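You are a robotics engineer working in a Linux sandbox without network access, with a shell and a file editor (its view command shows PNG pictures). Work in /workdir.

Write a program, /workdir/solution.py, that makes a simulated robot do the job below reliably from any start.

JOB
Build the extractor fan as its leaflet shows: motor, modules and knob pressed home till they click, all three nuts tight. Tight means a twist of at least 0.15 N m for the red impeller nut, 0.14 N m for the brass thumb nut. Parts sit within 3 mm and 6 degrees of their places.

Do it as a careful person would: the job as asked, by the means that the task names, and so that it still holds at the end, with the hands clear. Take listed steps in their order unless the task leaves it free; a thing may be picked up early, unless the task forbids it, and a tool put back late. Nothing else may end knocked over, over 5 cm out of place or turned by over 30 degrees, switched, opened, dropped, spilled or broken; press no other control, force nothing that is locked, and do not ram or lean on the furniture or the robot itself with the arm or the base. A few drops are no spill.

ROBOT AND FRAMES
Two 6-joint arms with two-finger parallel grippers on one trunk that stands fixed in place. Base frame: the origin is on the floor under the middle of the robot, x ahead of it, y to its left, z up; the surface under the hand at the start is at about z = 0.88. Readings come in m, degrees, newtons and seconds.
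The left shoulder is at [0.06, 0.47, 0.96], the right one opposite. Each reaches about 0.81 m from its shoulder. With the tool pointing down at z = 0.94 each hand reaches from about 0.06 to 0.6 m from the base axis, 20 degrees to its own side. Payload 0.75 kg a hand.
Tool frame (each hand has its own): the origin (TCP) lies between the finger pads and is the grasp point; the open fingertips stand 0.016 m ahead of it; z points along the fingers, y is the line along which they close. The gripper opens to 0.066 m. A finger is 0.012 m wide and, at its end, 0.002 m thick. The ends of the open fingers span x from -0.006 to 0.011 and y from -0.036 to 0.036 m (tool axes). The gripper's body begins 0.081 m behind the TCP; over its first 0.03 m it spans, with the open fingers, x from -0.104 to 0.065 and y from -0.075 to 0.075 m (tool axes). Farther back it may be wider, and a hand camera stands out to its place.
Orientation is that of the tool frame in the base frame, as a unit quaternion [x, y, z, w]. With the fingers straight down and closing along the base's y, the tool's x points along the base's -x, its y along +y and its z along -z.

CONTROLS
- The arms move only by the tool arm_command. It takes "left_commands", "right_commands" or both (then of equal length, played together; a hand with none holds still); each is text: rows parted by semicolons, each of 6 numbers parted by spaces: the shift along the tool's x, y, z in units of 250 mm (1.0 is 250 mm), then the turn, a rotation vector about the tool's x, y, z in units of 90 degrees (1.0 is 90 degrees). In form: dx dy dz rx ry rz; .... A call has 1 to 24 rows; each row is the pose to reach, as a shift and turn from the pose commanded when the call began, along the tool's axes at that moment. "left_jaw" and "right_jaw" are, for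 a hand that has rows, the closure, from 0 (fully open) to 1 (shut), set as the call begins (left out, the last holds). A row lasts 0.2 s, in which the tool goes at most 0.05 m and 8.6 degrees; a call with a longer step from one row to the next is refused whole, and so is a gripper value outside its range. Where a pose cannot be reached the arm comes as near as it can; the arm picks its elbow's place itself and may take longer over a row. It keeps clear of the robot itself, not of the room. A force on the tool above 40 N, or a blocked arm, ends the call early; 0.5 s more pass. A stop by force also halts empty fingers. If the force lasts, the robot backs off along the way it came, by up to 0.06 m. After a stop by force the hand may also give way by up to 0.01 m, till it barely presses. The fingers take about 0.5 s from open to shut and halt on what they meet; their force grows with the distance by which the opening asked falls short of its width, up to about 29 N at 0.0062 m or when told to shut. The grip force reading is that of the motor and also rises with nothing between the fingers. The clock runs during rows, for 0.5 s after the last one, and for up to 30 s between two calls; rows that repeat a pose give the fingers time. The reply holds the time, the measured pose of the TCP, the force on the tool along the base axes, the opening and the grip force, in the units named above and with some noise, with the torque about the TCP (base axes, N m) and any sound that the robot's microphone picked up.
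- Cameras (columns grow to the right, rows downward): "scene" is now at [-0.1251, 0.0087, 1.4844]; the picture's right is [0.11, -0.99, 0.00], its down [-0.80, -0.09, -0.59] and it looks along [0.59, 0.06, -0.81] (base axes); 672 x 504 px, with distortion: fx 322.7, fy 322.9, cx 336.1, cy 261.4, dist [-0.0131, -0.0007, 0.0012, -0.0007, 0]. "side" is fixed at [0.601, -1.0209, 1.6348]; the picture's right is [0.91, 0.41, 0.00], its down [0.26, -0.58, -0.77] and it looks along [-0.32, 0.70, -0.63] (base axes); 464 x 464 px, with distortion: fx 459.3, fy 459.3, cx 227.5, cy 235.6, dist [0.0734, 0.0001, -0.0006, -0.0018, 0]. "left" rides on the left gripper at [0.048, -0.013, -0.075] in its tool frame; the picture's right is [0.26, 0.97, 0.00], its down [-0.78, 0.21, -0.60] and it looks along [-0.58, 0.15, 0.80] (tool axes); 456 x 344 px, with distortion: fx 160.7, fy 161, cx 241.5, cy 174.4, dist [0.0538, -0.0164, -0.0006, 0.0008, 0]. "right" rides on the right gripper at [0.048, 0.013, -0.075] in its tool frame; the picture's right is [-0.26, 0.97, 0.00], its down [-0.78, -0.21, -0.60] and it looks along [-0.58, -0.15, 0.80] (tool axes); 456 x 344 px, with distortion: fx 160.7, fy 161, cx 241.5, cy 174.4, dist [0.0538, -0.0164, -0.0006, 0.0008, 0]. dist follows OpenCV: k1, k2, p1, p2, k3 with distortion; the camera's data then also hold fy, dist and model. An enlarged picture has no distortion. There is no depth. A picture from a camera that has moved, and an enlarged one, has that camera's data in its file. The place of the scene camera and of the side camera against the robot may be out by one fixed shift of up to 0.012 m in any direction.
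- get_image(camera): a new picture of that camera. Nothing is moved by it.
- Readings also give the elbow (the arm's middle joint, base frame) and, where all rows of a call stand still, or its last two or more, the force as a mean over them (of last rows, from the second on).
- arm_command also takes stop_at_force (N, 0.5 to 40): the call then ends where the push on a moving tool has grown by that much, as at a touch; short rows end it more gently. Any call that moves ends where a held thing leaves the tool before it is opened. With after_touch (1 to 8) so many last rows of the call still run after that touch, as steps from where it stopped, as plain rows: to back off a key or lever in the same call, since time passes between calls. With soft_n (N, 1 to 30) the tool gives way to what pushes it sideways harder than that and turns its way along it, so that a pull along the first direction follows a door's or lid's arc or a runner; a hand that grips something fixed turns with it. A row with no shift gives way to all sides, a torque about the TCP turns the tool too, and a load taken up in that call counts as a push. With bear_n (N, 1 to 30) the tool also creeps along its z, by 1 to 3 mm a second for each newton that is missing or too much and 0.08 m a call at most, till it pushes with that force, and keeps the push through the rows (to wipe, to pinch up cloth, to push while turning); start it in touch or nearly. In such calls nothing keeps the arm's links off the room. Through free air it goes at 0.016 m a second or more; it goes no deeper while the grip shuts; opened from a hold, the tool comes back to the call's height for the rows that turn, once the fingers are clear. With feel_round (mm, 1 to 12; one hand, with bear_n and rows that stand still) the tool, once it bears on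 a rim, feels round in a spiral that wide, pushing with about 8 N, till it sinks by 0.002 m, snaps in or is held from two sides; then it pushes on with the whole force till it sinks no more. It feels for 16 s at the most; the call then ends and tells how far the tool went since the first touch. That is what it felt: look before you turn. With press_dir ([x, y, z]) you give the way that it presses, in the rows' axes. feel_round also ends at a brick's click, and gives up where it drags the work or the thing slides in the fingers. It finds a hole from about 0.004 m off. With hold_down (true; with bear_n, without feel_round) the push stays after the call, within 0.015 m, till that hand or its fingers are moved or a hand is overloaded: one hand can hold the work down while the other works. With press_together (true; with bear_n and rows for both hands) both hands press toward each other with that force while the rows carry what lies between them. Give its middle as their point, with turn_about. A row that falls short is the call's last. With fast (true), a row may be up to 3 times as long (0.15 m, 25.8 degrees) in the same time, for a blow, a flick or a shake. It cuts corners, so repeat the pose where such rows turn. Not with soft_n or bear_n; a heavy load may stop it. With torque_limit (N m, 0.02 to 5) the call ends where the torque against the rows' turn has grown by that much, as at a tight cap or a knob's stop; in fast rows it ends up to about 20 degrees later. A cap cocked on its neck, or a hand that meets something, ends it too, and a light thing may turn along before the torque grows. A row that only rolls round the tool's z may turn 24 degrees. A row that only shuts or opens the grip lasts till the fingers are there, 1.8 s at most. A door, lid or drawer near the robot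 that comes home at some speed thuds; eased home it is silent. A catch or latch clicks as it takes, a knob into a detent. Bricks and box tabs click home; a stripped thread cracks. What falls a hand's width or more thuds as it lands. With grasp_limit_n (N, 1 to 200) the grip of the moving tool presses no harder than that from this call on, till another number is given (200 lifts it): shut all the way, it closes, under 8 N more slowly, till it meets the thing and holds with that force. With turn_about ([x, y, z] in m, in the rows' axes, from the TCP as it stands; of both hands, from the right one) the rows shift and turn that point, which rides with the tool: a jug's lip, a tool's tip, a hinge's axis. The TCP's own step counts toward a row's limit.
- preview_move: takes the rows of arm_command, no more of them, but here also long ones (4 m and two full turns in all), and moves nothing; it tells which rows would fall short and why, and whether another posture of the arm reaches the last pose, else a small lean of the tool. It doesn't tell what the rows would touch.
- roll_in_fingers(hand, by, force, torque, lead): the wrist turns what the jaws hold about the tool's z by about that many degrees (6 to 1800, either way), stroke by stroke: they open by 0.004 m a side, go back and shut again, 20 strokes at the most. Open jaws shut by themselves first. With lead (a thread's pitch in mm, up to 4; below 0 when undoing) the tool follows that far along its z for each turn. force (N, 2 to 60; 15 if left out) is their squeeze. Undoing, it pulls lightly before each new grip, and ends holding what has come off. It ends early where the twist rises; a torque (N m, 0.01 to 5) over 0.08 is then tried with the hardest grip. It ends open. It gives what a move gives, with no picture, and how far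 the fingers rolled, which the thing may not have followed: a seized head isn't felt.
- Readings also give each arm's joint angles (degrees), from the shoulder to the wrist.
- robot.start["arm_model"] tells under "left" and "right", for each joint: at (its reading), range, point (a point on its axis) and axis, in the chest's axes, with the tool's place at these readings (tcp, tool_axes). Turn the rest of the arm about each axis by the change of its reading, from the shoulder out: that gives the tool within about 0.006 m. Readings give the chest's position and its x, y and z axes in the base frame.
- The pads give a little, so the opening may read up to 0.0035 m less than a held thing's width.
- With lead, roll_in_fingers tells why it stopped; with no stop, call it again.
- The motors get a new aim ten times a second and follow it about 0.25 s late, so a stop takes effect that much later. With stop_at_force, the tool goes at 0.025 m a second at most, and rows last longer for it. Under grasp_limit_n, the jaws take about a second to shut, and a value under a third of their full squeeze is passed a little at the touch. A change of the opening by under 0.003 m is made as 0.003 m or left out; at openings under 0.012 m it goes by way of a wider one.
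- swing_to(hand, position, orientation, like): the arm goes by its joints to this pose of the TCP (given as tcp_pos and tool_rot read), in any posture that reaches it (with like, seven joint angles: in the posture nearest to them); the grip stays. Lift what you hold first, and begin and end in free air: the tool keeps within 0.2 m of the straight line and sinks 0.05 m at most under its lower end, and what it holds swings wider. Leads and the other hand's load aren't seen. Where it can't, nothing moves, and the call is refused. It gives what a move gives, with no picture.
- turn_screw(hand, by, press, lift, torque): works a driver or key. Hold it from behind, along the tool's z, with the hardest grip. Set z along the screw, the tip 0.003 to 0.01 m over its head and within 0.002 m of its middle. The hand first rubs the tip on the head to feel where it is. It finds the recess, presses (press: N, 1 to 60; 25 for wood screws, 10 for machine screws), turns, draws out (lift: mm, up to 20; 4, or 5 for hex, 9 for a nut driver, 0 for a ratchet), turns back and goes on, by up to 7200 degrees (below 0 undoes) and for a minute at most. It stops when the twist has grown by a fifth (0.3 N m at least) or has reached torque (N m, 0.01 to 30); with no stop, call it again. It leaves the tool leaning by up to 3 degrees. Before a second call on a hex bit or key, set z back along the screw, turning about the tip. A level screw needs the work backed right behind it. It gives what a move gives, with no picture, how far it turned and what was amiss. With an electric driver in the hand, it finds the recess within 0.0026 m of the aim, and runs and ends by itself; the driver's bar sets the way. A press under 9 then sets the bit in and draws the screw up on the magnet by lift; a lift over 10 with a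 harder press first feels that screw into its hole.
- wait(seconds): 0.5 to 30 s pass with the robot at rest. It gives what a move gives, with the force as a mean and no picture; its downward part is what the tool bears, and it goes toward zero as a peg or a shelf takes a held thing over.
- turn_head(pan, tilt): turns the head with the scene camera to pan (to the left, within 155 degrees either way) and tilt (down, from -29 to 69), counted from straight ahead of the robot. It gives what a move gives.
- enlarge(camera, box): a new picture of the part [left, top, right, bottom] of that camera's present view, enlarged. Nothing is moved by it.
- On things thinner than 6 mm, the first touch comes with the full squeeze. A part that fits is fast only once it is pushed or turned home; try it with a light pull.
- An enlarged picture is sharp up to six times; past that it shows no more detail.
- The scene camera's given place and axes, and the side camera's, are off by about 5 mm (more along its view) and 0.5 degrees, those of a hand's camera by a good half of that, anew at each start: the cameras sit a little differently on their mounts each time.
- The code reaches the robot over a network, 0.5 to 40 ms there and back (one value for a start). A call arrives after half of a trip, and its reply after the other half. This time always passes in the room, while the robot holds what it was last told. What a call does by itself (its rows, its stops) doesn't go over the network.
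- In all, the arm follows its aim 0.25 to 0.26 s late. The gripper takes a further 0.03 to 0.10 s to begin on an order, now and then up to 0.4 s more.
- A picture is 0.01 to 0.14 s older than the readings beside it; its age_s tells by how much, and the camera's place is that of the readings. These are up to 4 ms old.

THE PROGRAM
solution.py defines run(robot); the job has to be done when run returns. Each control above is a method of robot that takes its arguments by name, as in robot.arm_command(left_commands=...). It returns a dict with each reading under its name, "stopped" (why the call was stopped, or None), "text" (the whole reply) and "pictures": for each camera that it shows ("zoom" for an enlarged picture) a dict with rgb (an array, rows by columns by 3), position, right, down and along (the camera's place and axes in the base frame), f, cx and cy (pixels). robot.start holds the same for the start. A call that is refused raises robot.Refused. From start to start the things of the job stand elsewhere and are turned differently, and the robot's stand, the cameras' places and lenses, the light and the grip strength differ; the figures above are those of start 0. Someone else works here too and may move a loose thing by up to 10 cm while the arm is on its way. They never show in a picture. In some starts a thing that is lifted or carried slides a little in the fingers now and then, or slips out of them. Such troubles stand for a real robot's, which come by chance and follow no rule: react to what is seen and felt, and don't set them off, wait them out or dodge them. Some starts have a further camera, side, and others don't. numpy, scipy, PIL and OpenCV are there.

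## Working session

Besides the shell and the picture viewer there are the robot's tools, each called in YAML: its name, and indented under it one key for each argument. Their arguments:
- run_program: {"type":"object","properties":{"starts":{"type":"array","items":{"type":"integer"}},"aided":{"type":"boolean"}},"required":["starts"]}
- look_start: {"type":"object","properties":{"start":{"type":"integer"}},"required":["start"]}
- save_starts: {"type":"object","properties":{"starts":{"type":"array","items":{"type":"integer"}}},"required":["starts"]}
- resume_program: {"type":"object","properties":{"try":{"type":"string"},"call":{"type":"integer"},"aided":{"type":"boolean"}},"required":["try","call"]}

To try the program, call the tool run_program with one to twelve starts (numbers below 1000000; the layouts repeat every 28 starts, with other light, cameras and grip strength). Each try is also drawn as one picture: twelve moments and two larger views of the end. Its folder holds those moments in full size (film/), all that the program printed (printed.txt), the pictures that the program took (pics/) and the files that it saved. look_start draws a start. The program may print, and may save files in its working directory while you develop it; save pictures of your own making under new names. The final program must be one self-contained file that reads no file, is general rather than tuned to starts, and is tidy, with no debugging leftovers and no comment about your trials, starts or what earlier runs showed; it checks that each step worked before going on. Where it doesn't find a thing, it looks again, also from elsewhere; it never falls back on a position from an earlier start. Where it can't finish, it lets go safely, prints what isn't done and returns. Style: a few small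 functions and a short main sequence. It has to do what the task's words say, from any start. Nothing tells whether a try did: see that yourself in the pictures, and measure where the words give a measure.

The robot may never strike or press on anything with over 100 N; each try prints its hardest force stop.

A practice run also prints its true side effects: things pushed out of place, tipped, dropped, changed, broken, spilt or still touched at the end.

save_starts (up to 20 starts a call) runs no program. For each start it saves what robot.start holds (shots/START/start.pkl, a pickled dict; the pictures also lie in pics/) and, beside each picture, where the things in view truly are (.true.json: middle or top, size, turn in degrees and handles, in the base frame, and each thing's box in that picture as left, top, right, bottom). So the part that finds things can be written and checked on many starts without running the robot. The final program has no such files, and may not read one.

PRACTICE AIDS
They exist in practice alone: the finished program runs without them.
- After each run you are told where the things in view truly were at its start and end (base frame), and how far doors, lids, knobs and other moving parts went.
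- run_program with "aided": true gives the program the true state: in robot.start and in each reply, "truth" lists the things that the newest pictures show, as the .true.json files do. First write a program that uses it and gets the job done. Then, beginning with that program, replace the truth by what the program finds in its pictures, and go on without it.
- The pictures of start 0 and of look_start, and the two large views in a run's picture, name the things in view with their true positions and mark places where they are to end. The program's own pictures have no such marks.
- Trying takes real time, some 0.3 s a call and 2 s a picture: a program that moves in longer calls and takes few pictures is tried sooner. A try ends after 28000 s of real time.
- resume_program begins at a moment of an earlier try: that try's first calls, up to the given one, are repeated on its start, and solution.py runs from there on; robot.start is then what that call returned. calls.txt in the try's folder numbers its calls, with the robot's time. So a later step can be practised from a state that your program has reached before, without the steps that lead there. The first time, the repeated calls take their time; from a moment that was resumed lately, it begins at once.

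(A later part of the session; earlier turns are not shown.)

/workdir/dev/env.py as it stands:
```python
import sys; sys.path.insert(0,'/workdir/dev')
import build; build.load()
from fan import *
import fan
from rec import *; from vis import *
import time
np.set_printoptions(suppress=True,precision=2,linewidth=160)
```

```bash
cd /workdir && ls && wc -l src/*.py && cat solution.py && cat dev/build.py
```

```text
data
dev
mont.py
pics
runs
shots
solution.py
src
start0
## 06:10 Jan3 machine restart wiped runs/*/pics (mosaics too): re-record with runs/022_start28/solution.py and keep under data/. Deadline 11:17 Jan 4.
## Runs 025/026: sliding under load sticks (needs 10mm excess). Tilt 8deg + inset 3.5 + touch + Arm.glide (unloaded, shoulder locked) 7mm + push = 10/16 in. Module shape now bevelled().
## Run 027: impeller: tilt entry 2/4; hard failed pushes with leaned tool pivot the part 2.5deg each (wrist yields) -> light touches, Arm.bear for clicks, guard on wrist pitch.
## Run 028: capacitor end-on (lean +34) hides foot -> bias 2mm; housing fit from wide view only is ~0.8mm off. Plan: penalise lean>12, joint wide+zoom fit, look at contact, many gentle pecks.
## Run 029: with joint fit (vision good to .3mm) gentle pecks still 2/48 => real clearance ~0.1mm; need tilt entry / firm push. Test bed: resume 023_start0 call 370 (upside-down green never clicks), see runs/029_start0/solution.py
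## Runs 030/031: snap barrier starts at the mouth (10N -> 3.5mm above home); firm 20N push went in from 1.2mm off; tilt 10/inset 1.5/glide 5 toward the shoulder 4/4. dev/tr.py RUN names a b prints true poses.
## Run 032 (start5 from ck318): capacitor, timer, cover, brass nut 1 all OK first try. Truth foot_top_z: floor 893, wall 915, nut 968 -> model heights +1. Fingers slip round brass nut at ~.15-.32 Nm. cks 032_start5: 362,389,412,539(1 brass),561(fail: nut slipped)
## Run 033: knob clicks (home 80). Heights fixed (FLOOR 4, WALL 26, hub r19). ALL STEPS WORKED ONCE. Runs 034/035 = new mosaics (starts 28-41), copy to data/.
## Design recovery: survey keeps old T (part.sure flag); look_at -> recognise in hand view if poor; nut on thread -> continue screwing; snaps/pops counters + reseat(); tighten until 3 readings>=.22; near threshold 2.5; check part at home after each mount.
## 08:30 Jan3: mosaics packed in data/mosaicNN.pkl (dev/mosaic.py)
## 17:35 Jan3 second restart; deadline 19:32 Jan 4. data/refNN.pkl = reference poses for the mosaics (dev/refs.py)
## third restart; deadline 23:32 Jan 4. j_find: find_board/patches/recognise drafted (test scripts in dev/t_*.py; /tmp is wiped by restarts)
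## 21:40 Jan3: detection works on mosaics (dev/det.sh); survey/seek/inspect/persist/run written, untested on robot
## run 037 fail = colour discount in housing (fixed). dev/replay.py RUN_START upto [ck] replays offline
## run 038 (aided 1,5,9,12): 5 and 12 complete (1200 s robot); 1: red nut vote flips; 9: closed housing lost after brass 2
## run 039 (aided 0,2,3,4,6,7,8,10): 7/8 built; start 2 fails at red nut (force stops, left arm r=.54)
## runs 040-043: popped motor re-latches only if hand touches motor or GRIPS the nut (lift 4mm, press); fingertip press on nut passes barrier w/o latch; press_on_top on motor itself OK. Friction force reading: elbow 40-50:38N, 50-60:34, 60-70:28 (false 40N stops pull latched parts out)
   76 src/a_geom.py
  154 src/b_shape.py
  245 src/c_parts.py
  220 src/d_view.py
   68 src/e_kin.py
  161 src/f_arm.py
  112 src/g_rig.py
  148 src/h_room.py
  187 src/i_plan.py
  282 src/j_find.py
  243 src/k_hands.py
  116 src/l_nuts.py
  122 src/m_job.py
 2134 total
exec(open('/workdir/dev/env.py').read())
import shim
def run(robot): shim.whole(robot)
import glob,sys
def build():
    s=''.join(open(f).read() for f in sorted(glob.glob('/workdir/src/*.py'))).rstrip()+'\n'
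    return s
def load():
    import types,os
    path='/workdir/dev/fan.py'; s=build()
    if not os.path.exists(path) or open(path).read()!=s: open(path,'w').write(s)
if __name__=='__main__': load()
```

```bash
cd /workdir && cat src/a_geom.py src/b_shape.py src/c_parts.py src/d_view.py
```

```text
from contextlib import suppress
from copy import copy
from functools import cache

import cv2
import numpy as np
from scipy import ndimage
from scipy.spatial.transform import Rotation

MM = 0.001
X, Y, Z = np.eye(3)
inv = np.linalg.inv
norm = np.linalg.norm


# ---------------------------------------------------------------- poses

def pose(turn=None, at=(0, 0, 0)):
    T = np.eye(4)
    T[:3, :3] = np.eye(3) if turn is None else turn
    T[:3, 3] = at
    return T


def shift(by):
    return pose(at=by)


def rot(vector):
    """Rotation matrix of a rotation vector in degrees."""
    return cv2.Rodrigues(np.radians(np.asarray(vector, float)))[0]


def rotvec(turn):
    return Rotation.from_matrix(turn[:3, :3]).as_rotvec(degrees=True)


def turn_about(point, vector):
    turn = rot(vector)
    return pose(turn, point - turn @ point)


def apply(T, points):
    return points @ T[:3, :3].T + T[:3, 3]


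def unit(v):
    return v / (norm(v, axis=-1, keepdims=True) + 1e-12)


def heading(v):
    return np.degrees(np.arctan2(v[1], v[0]))


def toward(degrees):
    return np.array([np.cos(np.radians(degrees)), np.sin(np.radians(degrees)), 0.0])


def wrap(degrees, period=360):
    return (degrees + period / 2) % period - period / 2


def angle(a, b):
    return np.degrees(np.arctan2(norm(np.cross(a, b)), a @ b))


def swing(a, b):
    """The smallest rotation vector that takes direction a to direction b."""
    return unit(np.cross(a, b)) * angle(a, b)


def between(A, B, share):
    turn = rot(rotvec(B[:3, :3] @ A[:3, :3].T) * share) @ A[:3, :3]
    return pose(turn, A[:3, 3] + (B[:3, 3] - A[:3, 3]) * share)


# ---------------------------------------------------------------- shapes

class Shape:
    """A part in its own frame: solid pieces, and points along the edges that show in pictures.

    It is described in millimetres and kept in metres."""

    FACES = ((0, 1, 2, 3), (4, 5, 6, 7), (0, 1, 5, 4), (1, 2, 6, 5), (2, 3, 7, 6), (3, 0, 4, 7))

    def __init__(self, spacing=2.0):
        self.spacing = spacing
        self.edges = np.zeros((0, 9))  # point, direction along the edge, direction away from the solid
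        self.rods = []
        self.tubes = np.zeros((0, 6))
        self.blocks = np.zeros((0, 6, 4))
        self.corners = np.zeros((0, 3))
        self.hulls = []

    def _mark(self, points, along, away):
        rows = np.hstack(np.broadcast_arrays(points * MM, unit(along), unit(away)))
        self.edges = np.vstack([self.edges, rows])

    def line(self, a, b, away):
        a, b = np.asarray(a, float), np.asarray(b, float)
        n = max(int(norm(b - a) / self.spacing), 1)
        self._mark(a + np.outer((np.arange(n) + 0.5) / n, b - a), b - a, np.asarray(away, float))
        return self

    def circle(self, r, z, at=(0, 0), side=1):
        turns = np.linspace(0, 360, max(int(6.3 * r / self.spacing), 16), endpoint=False)
        out = np.array([toward(a) for a in turns])
        self._mark(out * r + [*at, z], np.cross(Z, out), out * side)
        return self

    def rectangle(self, a, b, z, at=(0, 0), side=1):
        c = np.array([[a, b, 0], [-a, b, 0], [-a, -b, 0], [a, -b, 0]], float)
        for p, q in zip(c, np.roll(c, -1, 0)):
            self.line(p + [*at, z], q + [*at, z], (p + q) * side)
        return self

    def tube(self, r, z0, z1, at=(0, 0), hole=0, rims=(0, 1), sides=True):
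        self.tubes = np.vstack([self.tubes, np.array([*at, z0, z1, r, hole]) * MM])
        ring = np.array([toward(a) for a in range(0, 360, 20)]) * r + [*at, 0]
        self.corners = np.vstack([self.corners, (ring + z0 * Z) * MM, (ring + z1 * Z) * MM])
        if sides:
            self.rods.append(np.array([*at, z0, z1, r]) * MM)
        for z in np.array([z0, z1])[list(rims)]:
            self.circle(r, z, at)
            if hole:
                self.circle(hole, z, at, -1)
        return self

    def block(self, corners, edges=()):
        """A convex piece between two quadrangles; edges are pairs of its corners."""
        c = np.asarray(corners, float)
        planes = []
        for i, j, k, _ in self.FACES:
            n = unit(np.cross(c[j] - c[i], c[k] - c[i]))
            n = n if n @ (c[i] - c.mean(0)) > 0 else -n
            planes.append([*n, (c @ n).max() * MM])
        self.blocks = np.concatenate([self.blocks, [planes]])
        self.corners = np.vstack([self.corners, c * MM])
        self.hulls.append(c * MM)
        for i, j in edges:
            away, along = (c[i] + c[j]) / 2 - c.mean(0), unit(c[j] - c[i])
            self.line(c[i], c[j], away - along * (away @ along))
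        return self

    def slab(self, a, b, z0, z1, at=(0, 0)):
        signs = ((1, 1), (-1, 1), (-1, -1), (1, -1))
        return self.block([[at[0] + i * a, at[1] + j * b, z] for z in (z0, z1) for i, j in signs])

    def box(self, a, b, z0, z1, at=(0, 0), wall=0, inner_foot=True):
        if wall:
            for s in (-1, 1):
                self.slab(wall / 2, b, z0, z1, (at[0] + s * (a - wall / 2), at[1]))
                self.slab(a, wall / 2, z0, z1, (at[0], at[1] + s * (b - wall / 2)))
            for z in (z1, z0)[:1 + inner_foot]:
                self.rectangle(a - wall, b - wall, z, at, -1)
        else:
            self.slab(a, b, z0, z1, at)
        self.rectangle(a, b, z0, at).rectangle(a, b, z1, at)
        for i in (-1, 1):
            for j in (-1, 1):
                x, y = at[0] + i * a, at[1] + j * b
                self.line((x, y, z0), (x, y, z1), (i, j, 0))
        return self

    def bevelled(self, a, b, height, bevel):
        """A box that stands on the origin, with its edges bevelled."""
        for k, normal in enumerate((X, Y, Z)):
            half = np.array([a, b, height / 2]) - bevel * (1 - normal)
            self.slab(*half[:2], height / 2 - half[2], height / 2 + half[2])
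            u, v = np.delete(np.diag(half), k, 0)
            for side in (normal, -normal):
                face = side * half + height / 2 * Z + [u + v, v - u, -u - v, u - v]
                for p, q in zip(face, np.roll(face, -1, 0)):
                    self.line(p, q, side + unit(p + q - 2 * face.mean(0)) / 2)
        return self

    def skin(self, spacing):
        """Points all over the surface, that many millimetres apart."""
        def steps(length):
            return np.linspace(0, 1, int(length / MM / spacing) + 2)

        patches = []
        for a, b, c, d in (hull[list(face)] for hull in self.hulls for face in self.FACES):
            u, v = steps(max(norm(b - a), norm(c - d)))[:, None, None], steps(max(norm(d - a), norm(c - b)))[:, None]
            patches.append(((a + u * (b - a)) * (1 - v) + (d + u * (c - d)) * v).reshape(-1, 3))
        for x, y, z0, z1, r, hole in self.tubes:
            rings = [(r, z0 + (z1 - z0) * t) for t in steps(z1 - z0)]
            rings += [(hole + (r - hole) * t, z) for t in steps(r - hole) for z in (z0, z1)]
            for radius, z in rings:
                t = 2 * np.pi * steps(2 * np.pi * radius)
                patches.append(np.column_stack([x + radius * np.cos(t), y + radius * np.sin(t), z + 0 * t]))
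        points = np.vstack(patches)
        return points[np.unique(np.round(points / (0.5 * spacing * MM)), axis=0, return_index=True)[1]]

    def edges_from(self, eye):
        """The fixed edges and the outlines of the round pieces, as seen from eye."""
        rows = [self.edges]
        for x, y, z0, z1, r in self.rods:
            d = eye - [x, y, eye[2]]
            if norm(d) > 1.5 * r:
                n = max(int((z1 - z0) / MM / self.spacing), 2)
                heights = z0 + (np.arange(n) + 0.5) / n * (z1 - z0)
                for s in (-1, 1):
                    out = toward(heading(d) + s * np.degrees(np.arccos(r / norm(d))))
                    points = out * r + [x, y, 0] + np.outer(heights, Z)
                    rows.append(np.hstack(np.broadcast_arrays(points, Z, out)))
        return np.vstack(rows)

    def cuts(self, a, b, grow=-0.05 * MM):
        """Which of the segments from a to b pass through the shape, grown by that much."""
        d = b - a + 1e-9
        hit = np.zeros(len(d), bool)
        if len(self.blocks):
            normals, offsets = self.blocks[..., :3].reshape(-1, 3), self.blocks[..., 3].ravel()
            rate = (d @ normals.T).reshape(len(d), -1, 6)
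            t = (offsets + grow - a @ normals.T).reshape(len(d), -1, 6) / rate
            enter = np.where(rate < 0, t, 0).max(2).clip(min=0)
            leave = np.where(rate > 0, t, 1).min(2).clip(max=1)
            hit |= (enter < leave).any(1)
        if len(self.tubes):
            x, y, z0, z1, r, hole = self.tubes.T
            ta, tb = (z0 - grow - a[:, 2:]) / d[:, 2:], (z1 + grow - a[:, 2:]) / d[:, 2:]
            enter, leave = np.minimum(ta, tb).clip(min=0), np.maximum(ta, tb).clip(max=1)
            px, py, dx, dy = a[:, :1] - x, a[:, 1:2] - y, d[:, :1], d[:, 1:2]
            nearest = np.clip(-(px * dx + py * dy) / (dx * dx + dy * dy), enter, leave)
            near, first, last = (np.hypot(px + t * dx, py + t * dy) for t in (nearest, enter, leave))
            hit |= ((enter < leave) & (near < r + grow) & (np.maximum(first, last) > hole - grow)).any(1)
        return hit


# ---------------------------------------------------------------- the fan's parts and the gripper

SEAT, STUDS = (-27, 0), ((75, 50), (-75, -50))
GREEN_SOCKET, BLUE_SOCKET, ROUND_SOCKET = (47, 40), (60, -2), (58, -43)
FLOOR, WALL = 4, 26
WIDEST = 0.066
DOWN = np.diag([-1.0, 1, -1])
FINGERTIP, TIP_EDGES = 15.9, (-1.8, 8.55)
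PAD_MIDDLE = 3.4


def housing_shape():
    s = Shape(2.5).slab(87, 62, 0, FLOOR).box(90, 65, 0, WALL, wall=3, inner_foot=False).rectangle(87, 62, FLOOR, side=-1)
    for at in (GREEN_SOCKET, BLUE_SOCKET):
        s.box(17.5, 12.5, FLOOR, 11, at, wall=3)
    s.tube(26.5, FLOOR, 11, SEAT, hole=22.5).tube(13.2, FLOOR, 11, ROUND_SOCKET, hole=10.6)
    for at in STUDS:
        s.tube(5, FLOOR, 33, at).tube(2.8, 33, 91, at, rims=(1,))
    return s


def impeller_shape():
    s = Shape().tube(15.7, 0, 28, hole=4.2, rims=(1,))
    blade = np.array([[x, y, 8.3 + 0.4 * y] for x, y in ((13, -4.9), (41.2, -14.7), (41.2, 14.4), (13, 4.8))])
    for k in range(7):
        corners = blade @ rot(Z * k * 360 / 7).T
        s.block(np.vstack([corners - 1.2 * Z, corners]), [(4, 5), (5, 6), (6, 7)])
    return s


def motor_shape():
    s = Shape(1.5).tube(22, 0.4, 21.9).tube(21, 21.9, 23, rims=(1,), sides=False).tube(3.5, 23, 61.5)
    return s.circle(22.1, 7.8).circle(22.1, 16.7).circle(17.85, 23).circle(19.05, 23)


def cover_shape(s, z):
    """Adds the cover to a shape, with its rim at that height."""
    s.box(90, 65, z, z + 53).tube(19, z + 53, z + 67, SEAT, rims=(1,))
    for k, r in enumerate((44.4, 37.6, 34.2, 30.6, 26.8, 23.3)):
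        s.circle(r, z + 53, SEAT, (-1) ** (k + 1))
    for at in STUDS:
        s.circle(3.5, z + 53, at, -1)
    return s.circle(4.1, z + 53, BLUE_SOCKET, -1)


def brass_nut_shape():
    return Shape(1).tube(11, 0.5, 12.2, hole=3.3, rims=(0,)).tube(10.3, 12.2, 13, hole=3.3, rims=(1,), sides=False)


def cap_shape(r, height):
    return Shape(1).tube(r, 0, height - 1.5, rims=(0,)).tube(0.93 * r, height - 1.5, height, rims=(1,), sides=False)


def capacitor_shape():
    s = Shape(1.5).tube(8.9, 0, 1, rims=(0,), sides=False).tube(10, 1, 41)
    return s.tube(8.9, 41, 42, rims=(1,), sides=False).circle(7.1, 42.1)


def end_mark(z, inner, outer):
    """Points on a spot in the middle of an end face, points round that spot, and the way that they face.

    A spot on the underside is a hole."""
    ring = np.array([toward(a) for a in range(0, 360, 30)])
    return [((np.vstack([ring * inner, ring * inner / 2]) + z * Z) * MM, (ring * outer + z * Z) * MM, Z if z else -Z)]


def label_marks():
    band = np.array([[x, 0, z] for x in range(-10, 11) for z in (34, 35, 36, 37)]) * MM
    return [(band + 9 * MM * side, band + 9 * MM * (side - Z), side) for side in (Y, -Y)]


def finger_sections(gap, side):
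    """The corners of a finger's cross-sections, from its tip to the gripper's body."""
    sections = ((FINGERTIP, *TIP_EDGES, 0, 0.62), (-34.6, -19.6, 18.9, 5, 22.2), (-50, -24, 30, 6, 29), (-81, -24, 31, 8, 30))
    return np.array([[[x, side * (gap / MM / 2 + u), z] for x, u in ((a, near), (b, near), (b, far), (a, far))]
                     for z, a, b, near, far in sections])


def finger_shape(gap, pieces=(0, 1, 2)):
    s = Shape(1.5)
    for side in (-1, 1):
        sections = finger_sections(gap, side)
        for k in pieces:
            s.block(np.vstack(sections[k:k + 2]), [(0, 1), (0, 4), (2, 6)] if k == 0 else [])
    return s


@cache
def gripper_points(gap):
    """Points on the fingers' front halves, and on the rest of the hand with its cameras."""
    body = finger_shape(gap, (1,)).slab(33, 75, -112, -81).slab(38, 23, -130, -84, (-70, 0))
    body.slab(17, 28, -98, -73, (50, 0)).slab(36, 36, -235, -215)
    return finger_shape(gap, (0,)).skin(4), body.skin(9)


# Colours against the board's, in logarithms: red over green, blue over green, brightness. Each with its spread.
COLOURS = {
    "white": ((-0.145, 0.25, 0.05), (0.04, 0.05, 0.3)), "grey": ((-0.145, 0.27, -0.57), (0.05, 0.07, 0.22)),
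    "steel": ((-0.11, 0.23, -0.85), (0.07, 0.1, 0.27)), "black": ((-0.15, 0.29, -1.3), (0.07, 0.1, 0.32)),
    "red": ((0.9, 0.22, -0.25), (0.3, 0.2, 0.5)), "green": ((-0.62, -0.19, -0.4), (0.2, 0.15, 0.5)),
    "yellow": ((0, -0.68, 0), (0.07, 0.24, 0.45)), "blue": ((-0.55, 0.72, -0.4), (0.15, 0.2, 0.5)),
    "brass": ((0.13, -0.57, -0.45), (0.12, 0.24, 0.6))}


class Part:
    """A part of the fan: its shape, its place in the housing, how it is gripped, and where it is.

    It looks the same after each of so many folds of a turn. Its marks tell one end from the other.
    To press it home, the fingers straddle whatever stands out of its top."""

    def __init__(self, name, colour, shape, grips, home=(0, 0, 0), depth=0, fixing=None, folds=24, top=0, straddle=0, marks=()):
        self.name, self.colour, self.shape, self.grips, self.marks = name, COLOURS[colour], shape, grips, marks
        self.home, self.depth = shift(np.array(home) * MM), depth * MM
        self.fixing, self.top, self.straddle = fixing, top * MM, straddle * MM
        self.round, self.spins = folds > 2, np.array([pose(rot(Z * k * 360 / folds)) for k in range(folds)])
        self.skin, self.coarse = shape.skin(1.8), shape.skin(8)
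        self.middle = (shape.corners.min(0) + shape.corners.max(0)) / 2
        self.radius = norm(shape.corners - self.middle, axis=1).max()
        self.flip = turn_about(self.middle, 180 * X)
        self.T, self.votes, self.mounted, self.done = None, 0, False, False

    @property
    def centre(self):
        return apply(self.T, self.middle)

    @property
    def corners(self):
        return apply(self.T, self.shape.corners)

    def stances(self):
        """The ways in which it may be turned: upright, and if it is small, propped on an edge or lying."""
< truncated lines 362-420 >
...t may stand, lie or be upside down; widths go round it in quarter turns."""
    grips, long = [], high - middle > 5
    for k, width in enumerate(widths):
        grips += leaning((0, 0, high), 90 * k, width, SLIGHT + STEEP)
        grips += leaning((0, 0, middle), 90 * k, width, (SLIGHT + STEEP) * long + FROM_BEHIND)
        grips += leaning((0, 0, low), 90 * k, width, (78, 90, 102) * long + (134, 146))
        grips += leaning((0, 0, high), 90 * k, width, (78, 90, 102) * long)
        if length:
            leans = (0, 12, -12, 25, -25, 40, -40) if len(widths) > 1 else (0,)
            grips += [Grip((0, 0, length / 2), 90 * k, length, lean, pad, roll)
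                      for lean in leans for roll in (90, -90) for pad in ((-1, 8) if long else (PAD_MIDDLE,))]
    return grips


def nut_grips(width, height):
    """The first one has the nut on the tool's axis, for turning it."""
    others = [grip for grip in side_grips([width], 0.63 * height, 0.5 * height, 0.4 * height, height) if grip.lean]
    return [Grip((0, 0, 0.63 * height), 0, width, 0, pad=0), *others]


def hub_grips(z):
    return [grip for direction in range(0, 360, 20) for grip in leaning((*SEAT, z + 60), direction, 38)]


def open_housing():
    walls = [((x, y, 20), 0) for x in (-45, 0, 45) for y in (-63.5, 63.5)]
    walls += [((x, y, 20), 90) for x in (-88.5, 88.5) for y in (-25, 0, 25)]
    grips = [grip for point, a in walls for flip in (0, 180) for grip in leaning(point, a + flip, 3)]
    return Part("housing", "white", housing_shape(), grips, folds=1)


def closed_housing():
    return Part("housing", "white", cover_shape(housing_shape(), WALL), hub_grips(WALL), folds=1)


def fan_parts():
    """The parts, in the order in which they go on."""
    ring = Shape(3).tube(52, 0, 47.6, hole=48.7)
    humidity = Shape(1.5).bevelled(14, 9, 43, 0.7)
    timer = Shape(1.5).bevelled(14, 9, 58.3, 0.7).tube(3, 58.3, 85)
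    return [
        Part("duct ring", "grey", ring, leaning((0, 50.4, 37), 0, 3.3), (*SEAT, FLOOR), 13),
        Part("motor", "steel", motor_shape(), side_grips([44], 15, 12, 9), (*SEAT, FLOOR), 7, "click", top=23, straddle=22),
        Part("impeller", "black", impeller_shape(), leaning((0, 0, 22), 0, 31.5), (*SEAT, 28), 38),
        Part("red nut", "red", cap_shape(12.05, 14.8), nut_grips(24, 14.8), (*SEAT, 56), 9, "thread", marks=end_mark(0, 2.4, 8)),
        Part("humidity module", "green", humidity, side_grips([18, 28], 33, 23, 10, 43), (*GREEN_SOCKET, FLOOR), 7, "click", 2, 43,
             marks=label_marks()),
        Part("capacitor", "yellow", capacitor_shape(), side_grips([20], 33, 23, 10, 42), (*ROUND_SOCKET, FLOOR), 7, "click", top=42,
             marks=end_mark(42, 5, 8)),
        Part("timer module", "blue", timer, side_grips([18, 28], 48, 34, 12), (*BLUE_SOCKET, FLOOR), 7, "click", 2, 58, 10),
        Part("cover", "white", cover_shape(Shape(3), 0), hub_grips(0), (0, 0, WALL), 16, folds=1),
        *(Part("brass nut", "brass", brass_nut_shape(), nut_grips(22, 13), (*at, 79), 12, "thread") for at in STUDS),
        Part("knob", "blue", cap_shape(9.05, 14), side_grips([18], 8.8, 7, 5.5, 14), (*BLUE_SOCKET, 80), 9, "click", top=14,
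             marks=end_mark(0, 2, 6))]


# ---------------------------------------------------------------- pictures and fitting

class View:
    """A picture, the pose of its camera, and the (shape, pose) pairs that may hide things in it."""

    def __init__(self, picture, camera=None, screens=()):
        axes = np.column_stack([picture["right"], picture["down"], picture["along"]])
        self.given = pose(Rotation.from_matrix(axes).as_matrix(), picture["position"])
        self.camera = self.given if camera is None else camera
        self.screens = list(screens)
        self.f = np.array([picture["f"], picture.get("fy", picture["f"])])
        self.centre = np.array([picture["cx"], picture["cy"]]) - 0.25
        self.dist = np.asarray(picture.get("dist", np.zeros(5)), float)
        self.rgb = cv2.GaussianBlur(picture["rgb"].astype(np.float32), (0, 0), 0.7)
        self.size = np.array(self.rgb.shape[1::-1])
        self.dx = cv2.Scharr(self.rgb, -1, 1, 0) / 32
        self.dy = cv2.Scharr(self.rgb, -1, 0, 1) / 32
        self.grain = max(float(np.median(norm(self.dx, axis=2))), 0.5)
        self.tint = None
        self._fields = {}

    @property
    def eye(self):
        return self.camera[:3, 3]

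    def project(self, points):
        q = (points - self.eye) @ self.camera[:3, :3]
        xy = q[..., :2] / np.maximum(q[..., 2:], 0.005)
        if self.dist.any():
            k1, k2, p1, p2, _ = self.dist
            x, y = xy[..., 0], xy[..., 1]
            r2 = np.minimum(x * x + y * y, 4.0)
            xy = xy * (1 + k1 * r2 + k2 * r2 * r2)[..., None] + np.stack(
                [2 * p1 * x * y + p2 * (r2 + 2 * x * x), p1 * (r2 + 2 * y * y) + 2 * p2 * x * y], -1)
        return xy * self.f + self.centre

    def rays(self, pixels):
        matrix = np.array([[self.f[0], 0, self.centre[0]], [0, self.f[1], self.centre[1]], [0, 0, 1]])
        xy = cv2.undistortPoints(np.reshape(pixels, (-1, 1, 2)).astype(float), matrix, self.dist)[:, 0]
        return np.column_stack([xy, np.ones(len(xy))]) @ self.camera[:3, :3].T

    def ground(self, pixels, z):
        """Where the rays through these pixels meet the level plane at height z."""
        d = self.rays(pixels)
        return self.eye + d * (z - self.eye[2]) / np.minimum(d[:, 2:], -1e-3)

    def scale(self, point):
        """Pixels a metre at that point."""
        return self.f[0] / max((point - self.eye) @ self.camera[:3, 2], 0.02)

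    def shows(self, points, others=(), grow=-0.05 * MM):
        uv = self.project(points)
        seen = ((uv > 3) & (uv < self.size - 4)).all(1)
        seen &= (points - self.eye) @ self.camera[:3, 2] > 0.01
        for shape, T, by in [(s, T, 1.5 * MM) for s, T in self.screens] + [(s, T, grow) for s, T in others]:
            if seen.any():
                back = inv(T)
                seen[seen] = ~shape.cuts(apply(back, points[seen]), apply(back, self.eye), by)
        return seen

    def outline(self, shape, T, others=()):
        """The visible edge points of a shape and their directions, in the shape's frame."""
        rows = shape.edges_from(apply(inv(T), self.eye))
        rows = rows[self.shows(apply(T, rows[:, :3] + 0.15 * MM * rows[:, 6:]), [(shape, T), *others])]
        return rows[:, :3], rows[:, 3:6]

    def trace(self, points, along, T):
        """Pixels and normals of edge points."""
        uv = self.project(apply(T, points))
        tangent = unit(self.project(apply(T, points + 0.1 * MM * along)) - uv)
        return uv, tangent[:, ::-1] * [-1, 1]

    def tones(self, points):
        """The colours at some points, in logarithms: red over green, blue over green, brightness."""
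        logs = np.log(sample(self.rgb, self.project(points)) + 8)
        return np.stack([logs[..., 0] - logs[..., 1], logs[..., 2] - logs[..., 1], logs.max(-1)], -1)

    def likeness(self, points, colour):
        """From 0 to 1, how well the colour at each point goes with that one."""
        return np.exp(-0.5 * (((self.tones(points) - self.tint - colour[0]) / colour[1]) ** 2).sum(-1))

    def field(self, blur):
        """The direction of the edges at each pixel, as cosine and sine of the doubled angle."""
        if blur not in self._fields:
            xx, yy, xy = ((a * b).sum(2) for a, b in ((self.dx, self.dx), (self.dy, self.dy), (self.dx, self.dy)))
            power = xx + yy
            level = power + cv2.GaussianBlur(power, (0, 0), 2.0) + (2.5 * self.grain) ** 2
            field = 1.5 * np.dstack([xx - yy, 2 * xy]) / level[..., None]
            self._fields[blur] = cv2.GaussianBlur(field, (0, 0), blur) * np.sqrt(1 + blur * blur / 2)
        return self._fields[blur]

    def agreement(self, uv, normals, blur):
        """How well the picture's edges at these pixels run the way that the normals say."""
        field = sample(self.field(blur), uv)
        nx, ny = normals[..., 0], normals[..., 1]
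        return field[..., 0] * (nx * nx - ny * ny) + field[..., 1] * 2 * nx * ny

    def nearest_edges(self, uv, normals, reach):
        """For each edge point, the distance along its normal to an edge in the picture, and a weight."""
        steps = np.arange(-np.ceil(reach) - 1, np.ceil(reach) + 1.1, 0.5)
        line = uv[:, None] + steps[:, None] * normals[:, None]
        side = normals[:, None, ::-1] * [-1, 1]
        dx, dy = (sum(sample(g, line + k * side) for k in (-1.2, 0, 1.2)) / 3 for g in (self.dx, self.dy))
        nx, ny = normals[:, None, :1], normals[:, None, 1:]
        across, along = norm(dx * nx + dy * ny, axis=2), norm(dx * ny - dy * nx, axis=2)
        left, mid, right = across[:, :-2], across[:, 1:-1], across[:, 2:]
        strength = mid ** 2 / (mid ** 2 + (2.5 * self.grain) ** 2 + (0.3 * across.max(1, keepdims=True)) ** 2)
        strength *= (mid > left) & (mid >= right) & (along[:, 1:-1] < 0.6 * mid)
        best = (strength * np.exp(-(steps[1:-1] / reach) ** 2)).argmax(1)
        a, b, c, weight = (v[np.arange(len(uv)), best] for v in (left, mid, right, strength))
        return steps[1:-1][best] + np.clip(0.25 * (a - c) / np.minimum(a - 2 * b + c, -1e-6), -0.5, 0.5), weight


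def sample(image, uv):
    flat = uv.reshape(-1, 2).astype(np.float32)
    grid = np.resize(flat, (len(flat) // 512 + 1, 512, 2))
    values = cv2.remap(image, grid, None, cv2.INTER_LINEAR).reshape(len(grid) * 512, -1)
    return values[:len(flat)].reshape(*uv.shape[:-1], -1)


def leeway(turn, move, axes=None):
    """The spread of a pose: degrees about and millimetres along three axes."""
    axes = np.eye(3) if axes is None else axes[:3, :3]
    spread = np.zeros((6, 6))
    spread[:3, :3], spread[3:, 3:] = axes * turn, axes * move * MM
    return spread


def nudged(T, pivot, twist):
    return shift(twist[3:]) @ turn_about(pivot, twist[:3]) @ T


class Search:
    """Coarse matching: the outline moves over the picture as far as the spread of its pose allows."""

    def __init__(self, view, shape, T, spread, pivot, others=()):
        points, along = view.outline(shape, T, others)
        pick = np.linspace(0, len(points) - 1, min(len(points), 240)).astype(int)
        points, along = points[pick], along[pick]
        self.view = view
        self.uv, self.normals = view.trace(points, along, T)
        _, sizes, self.basis = np.linalg.svd(spread / np.repeat([[1], [MM]], 3, 0), full_matrices=False)
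        self.basis = self.basis[sizes > 1e-6]
        moved = [view.project(apply(nudged(T, pivot, 0.1 * spread @ z), points)) for z in self.basis]
        self.flow = ((np.array(moved) - self.uv) * 10).astype(np.float32)

    def scores(self, z, blur):
        uv = self.uv.astype(np.float32) + np.tensordot(z.astype(np.float32), self.flow, 1)
        return self.view.agreement(uv, self.normals, blur).mean(-1) - 0.004 * (z * z).sum(-1)

    def shifts(self, keep):
        """The best shifts of the whole outline, and the width of the grid that they lie on."""
        common = self.flow.mean(1)
        cover = common.T @ common + 0.25 * np.eye(2)
        step = max(round(np.sqrt(cover.diagonal().max()) / 5), 1)
        du, dv = (np.arange(-n, n + 1) * step for n in np.ceil(3 * np.sqrt(cover.diagonal()) / step))
        z = np.stack(np.meshgrid(du, dv), -1) @ inv(cover) @ common.T
        score = self.scores(z, 0.6 * step + 0.4)
        peaks = score == ndimage.maximum_filter(score, 3)
        return z[peaks][np.argsort(-score[peaks])[:keep]], step

    def candidates(self, keep):
        if len(self.uv) < 8:
            return []
        z, step = self.shifts(8)
        across = (self.flow * self.normals).sum(2) / np.sqrt(len(self.uv))
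        ways, sizes, _ = np.linalg.svd(across, full_matrices=False)
        random = np.random.default_rng(0)
        for jitter in np.geomspace(2 * step + 2, 1.0, 6):
            steps = random.normal(size=(900, len(sizes))) * np.minimum(jitter / 2 / (sizes + 1e-6), 0.8)
            z = np.vstack([z, z[np.arange(900) % len(z)] + steps * random.random((900, 1)) * 1.6 @ ways.T])
            z = z[np.argsort(-self.scores(z, round(0.3 * jitter + 0.6, 1)))[:150]]
            apart = norm((z[:, None] - z) @ ways * sizes, axis=2) > max(0.4 * jitter, 1.2)
            z = z[(apart | np.triu(np.ones_like(apart))).all(1)][:16]
        return z[:keep] @ self.basis


class Fit:
    """The pose near T at which a shape's edges match those of the views best."""

    def __init__(self, views, shape, T, spread, pivot=None, others=(), start=None, reach=3.0):
        pivot = apply(T, shape.corners.mean(0)) if pivot is None else pivot
        z = np.zeros(spread.shape[1]) if start is None else start.copy()
        self.score, self.count, self.information = 0.0, 0, np.eye(len(z))
        finest = max(view.f[0] for view in views)
        for r in (reach, 0.7 * reach, 0.4 * reach + 1, 0.2 * reach + 1.4, 0.1 * reach + 1.2):
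            self.T = nudged(T, pivot, spread @ z)
            terms = [self._terms(view, shape, spread, pivot + (spread @ z)[3:], others, max(r * view.f[0] / finest, 1.5))
                     for view in views]
            J, gap, weight = (np.concatenate(t) for t in zip(*terms))
            if len(gap) < 8:
                return
            step = np.zeros(len(z))
            for width in (r, r / 2, r / 3):
                w = weight / (1 + ((gap - J @ step) / width) ** 2) ** 2 / max(r / 2, 1) ** 2
                self.information = J.T @ (J * w[:, None]) + np.eye(len(z))
                step = np.linalg.solve(self.information, J.T @ (w * gap) - z)
            z += step
        self.T, self.z, self.count = nudged(T, pivot, spread @ z), z, len(gap)
        self.score = float((weight * np.exp(-((gap - J @ step) / 1.2) ** 2)).mean())

    def _terms(self, view, shape, spread, pivot, others, reach):
        points, along = view.outline(shape, self.T, others)
        if not len(points):
            return np.zeros((0, spread.shape[1])), np.zeros(0), np.zeros(0)
        uv, normals = view.trace(points, along, self.T)
        world = apply(self.T, points)
        slope = np.stack([((view.project(world + 1e-5 * e) - uv) * normals).sum(1) * 1e5 for e in (X, Y, Z)], 1)
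        J = np.hstack([np.radians(np.cross(world - pivot, slope)), slope]) @ spread
        return (J, *view.nearest_edges(uv, normals, reach))


def register(views, shape, T, spread, pivot=None, others=(), keep=2):
    """Like Fit, but from farther off. The first view is searched, and any closer ones refine what it gives."""
    pivot = apply(T, shape.corners.mean(0)) if pivot is None else pivot
    starts = [*Search(views[0], shape, T, spread, pivot, others).candidates(keep)] or [None]
    best = max((Fit(views[:1], shape, T, spread, pivot, others, z) for z in starts), key=lambda fit: fit.score)
    return Fit(views, shape, T, spread, pivot, others, best.z, 8) if views[1:] and best.count else best
```

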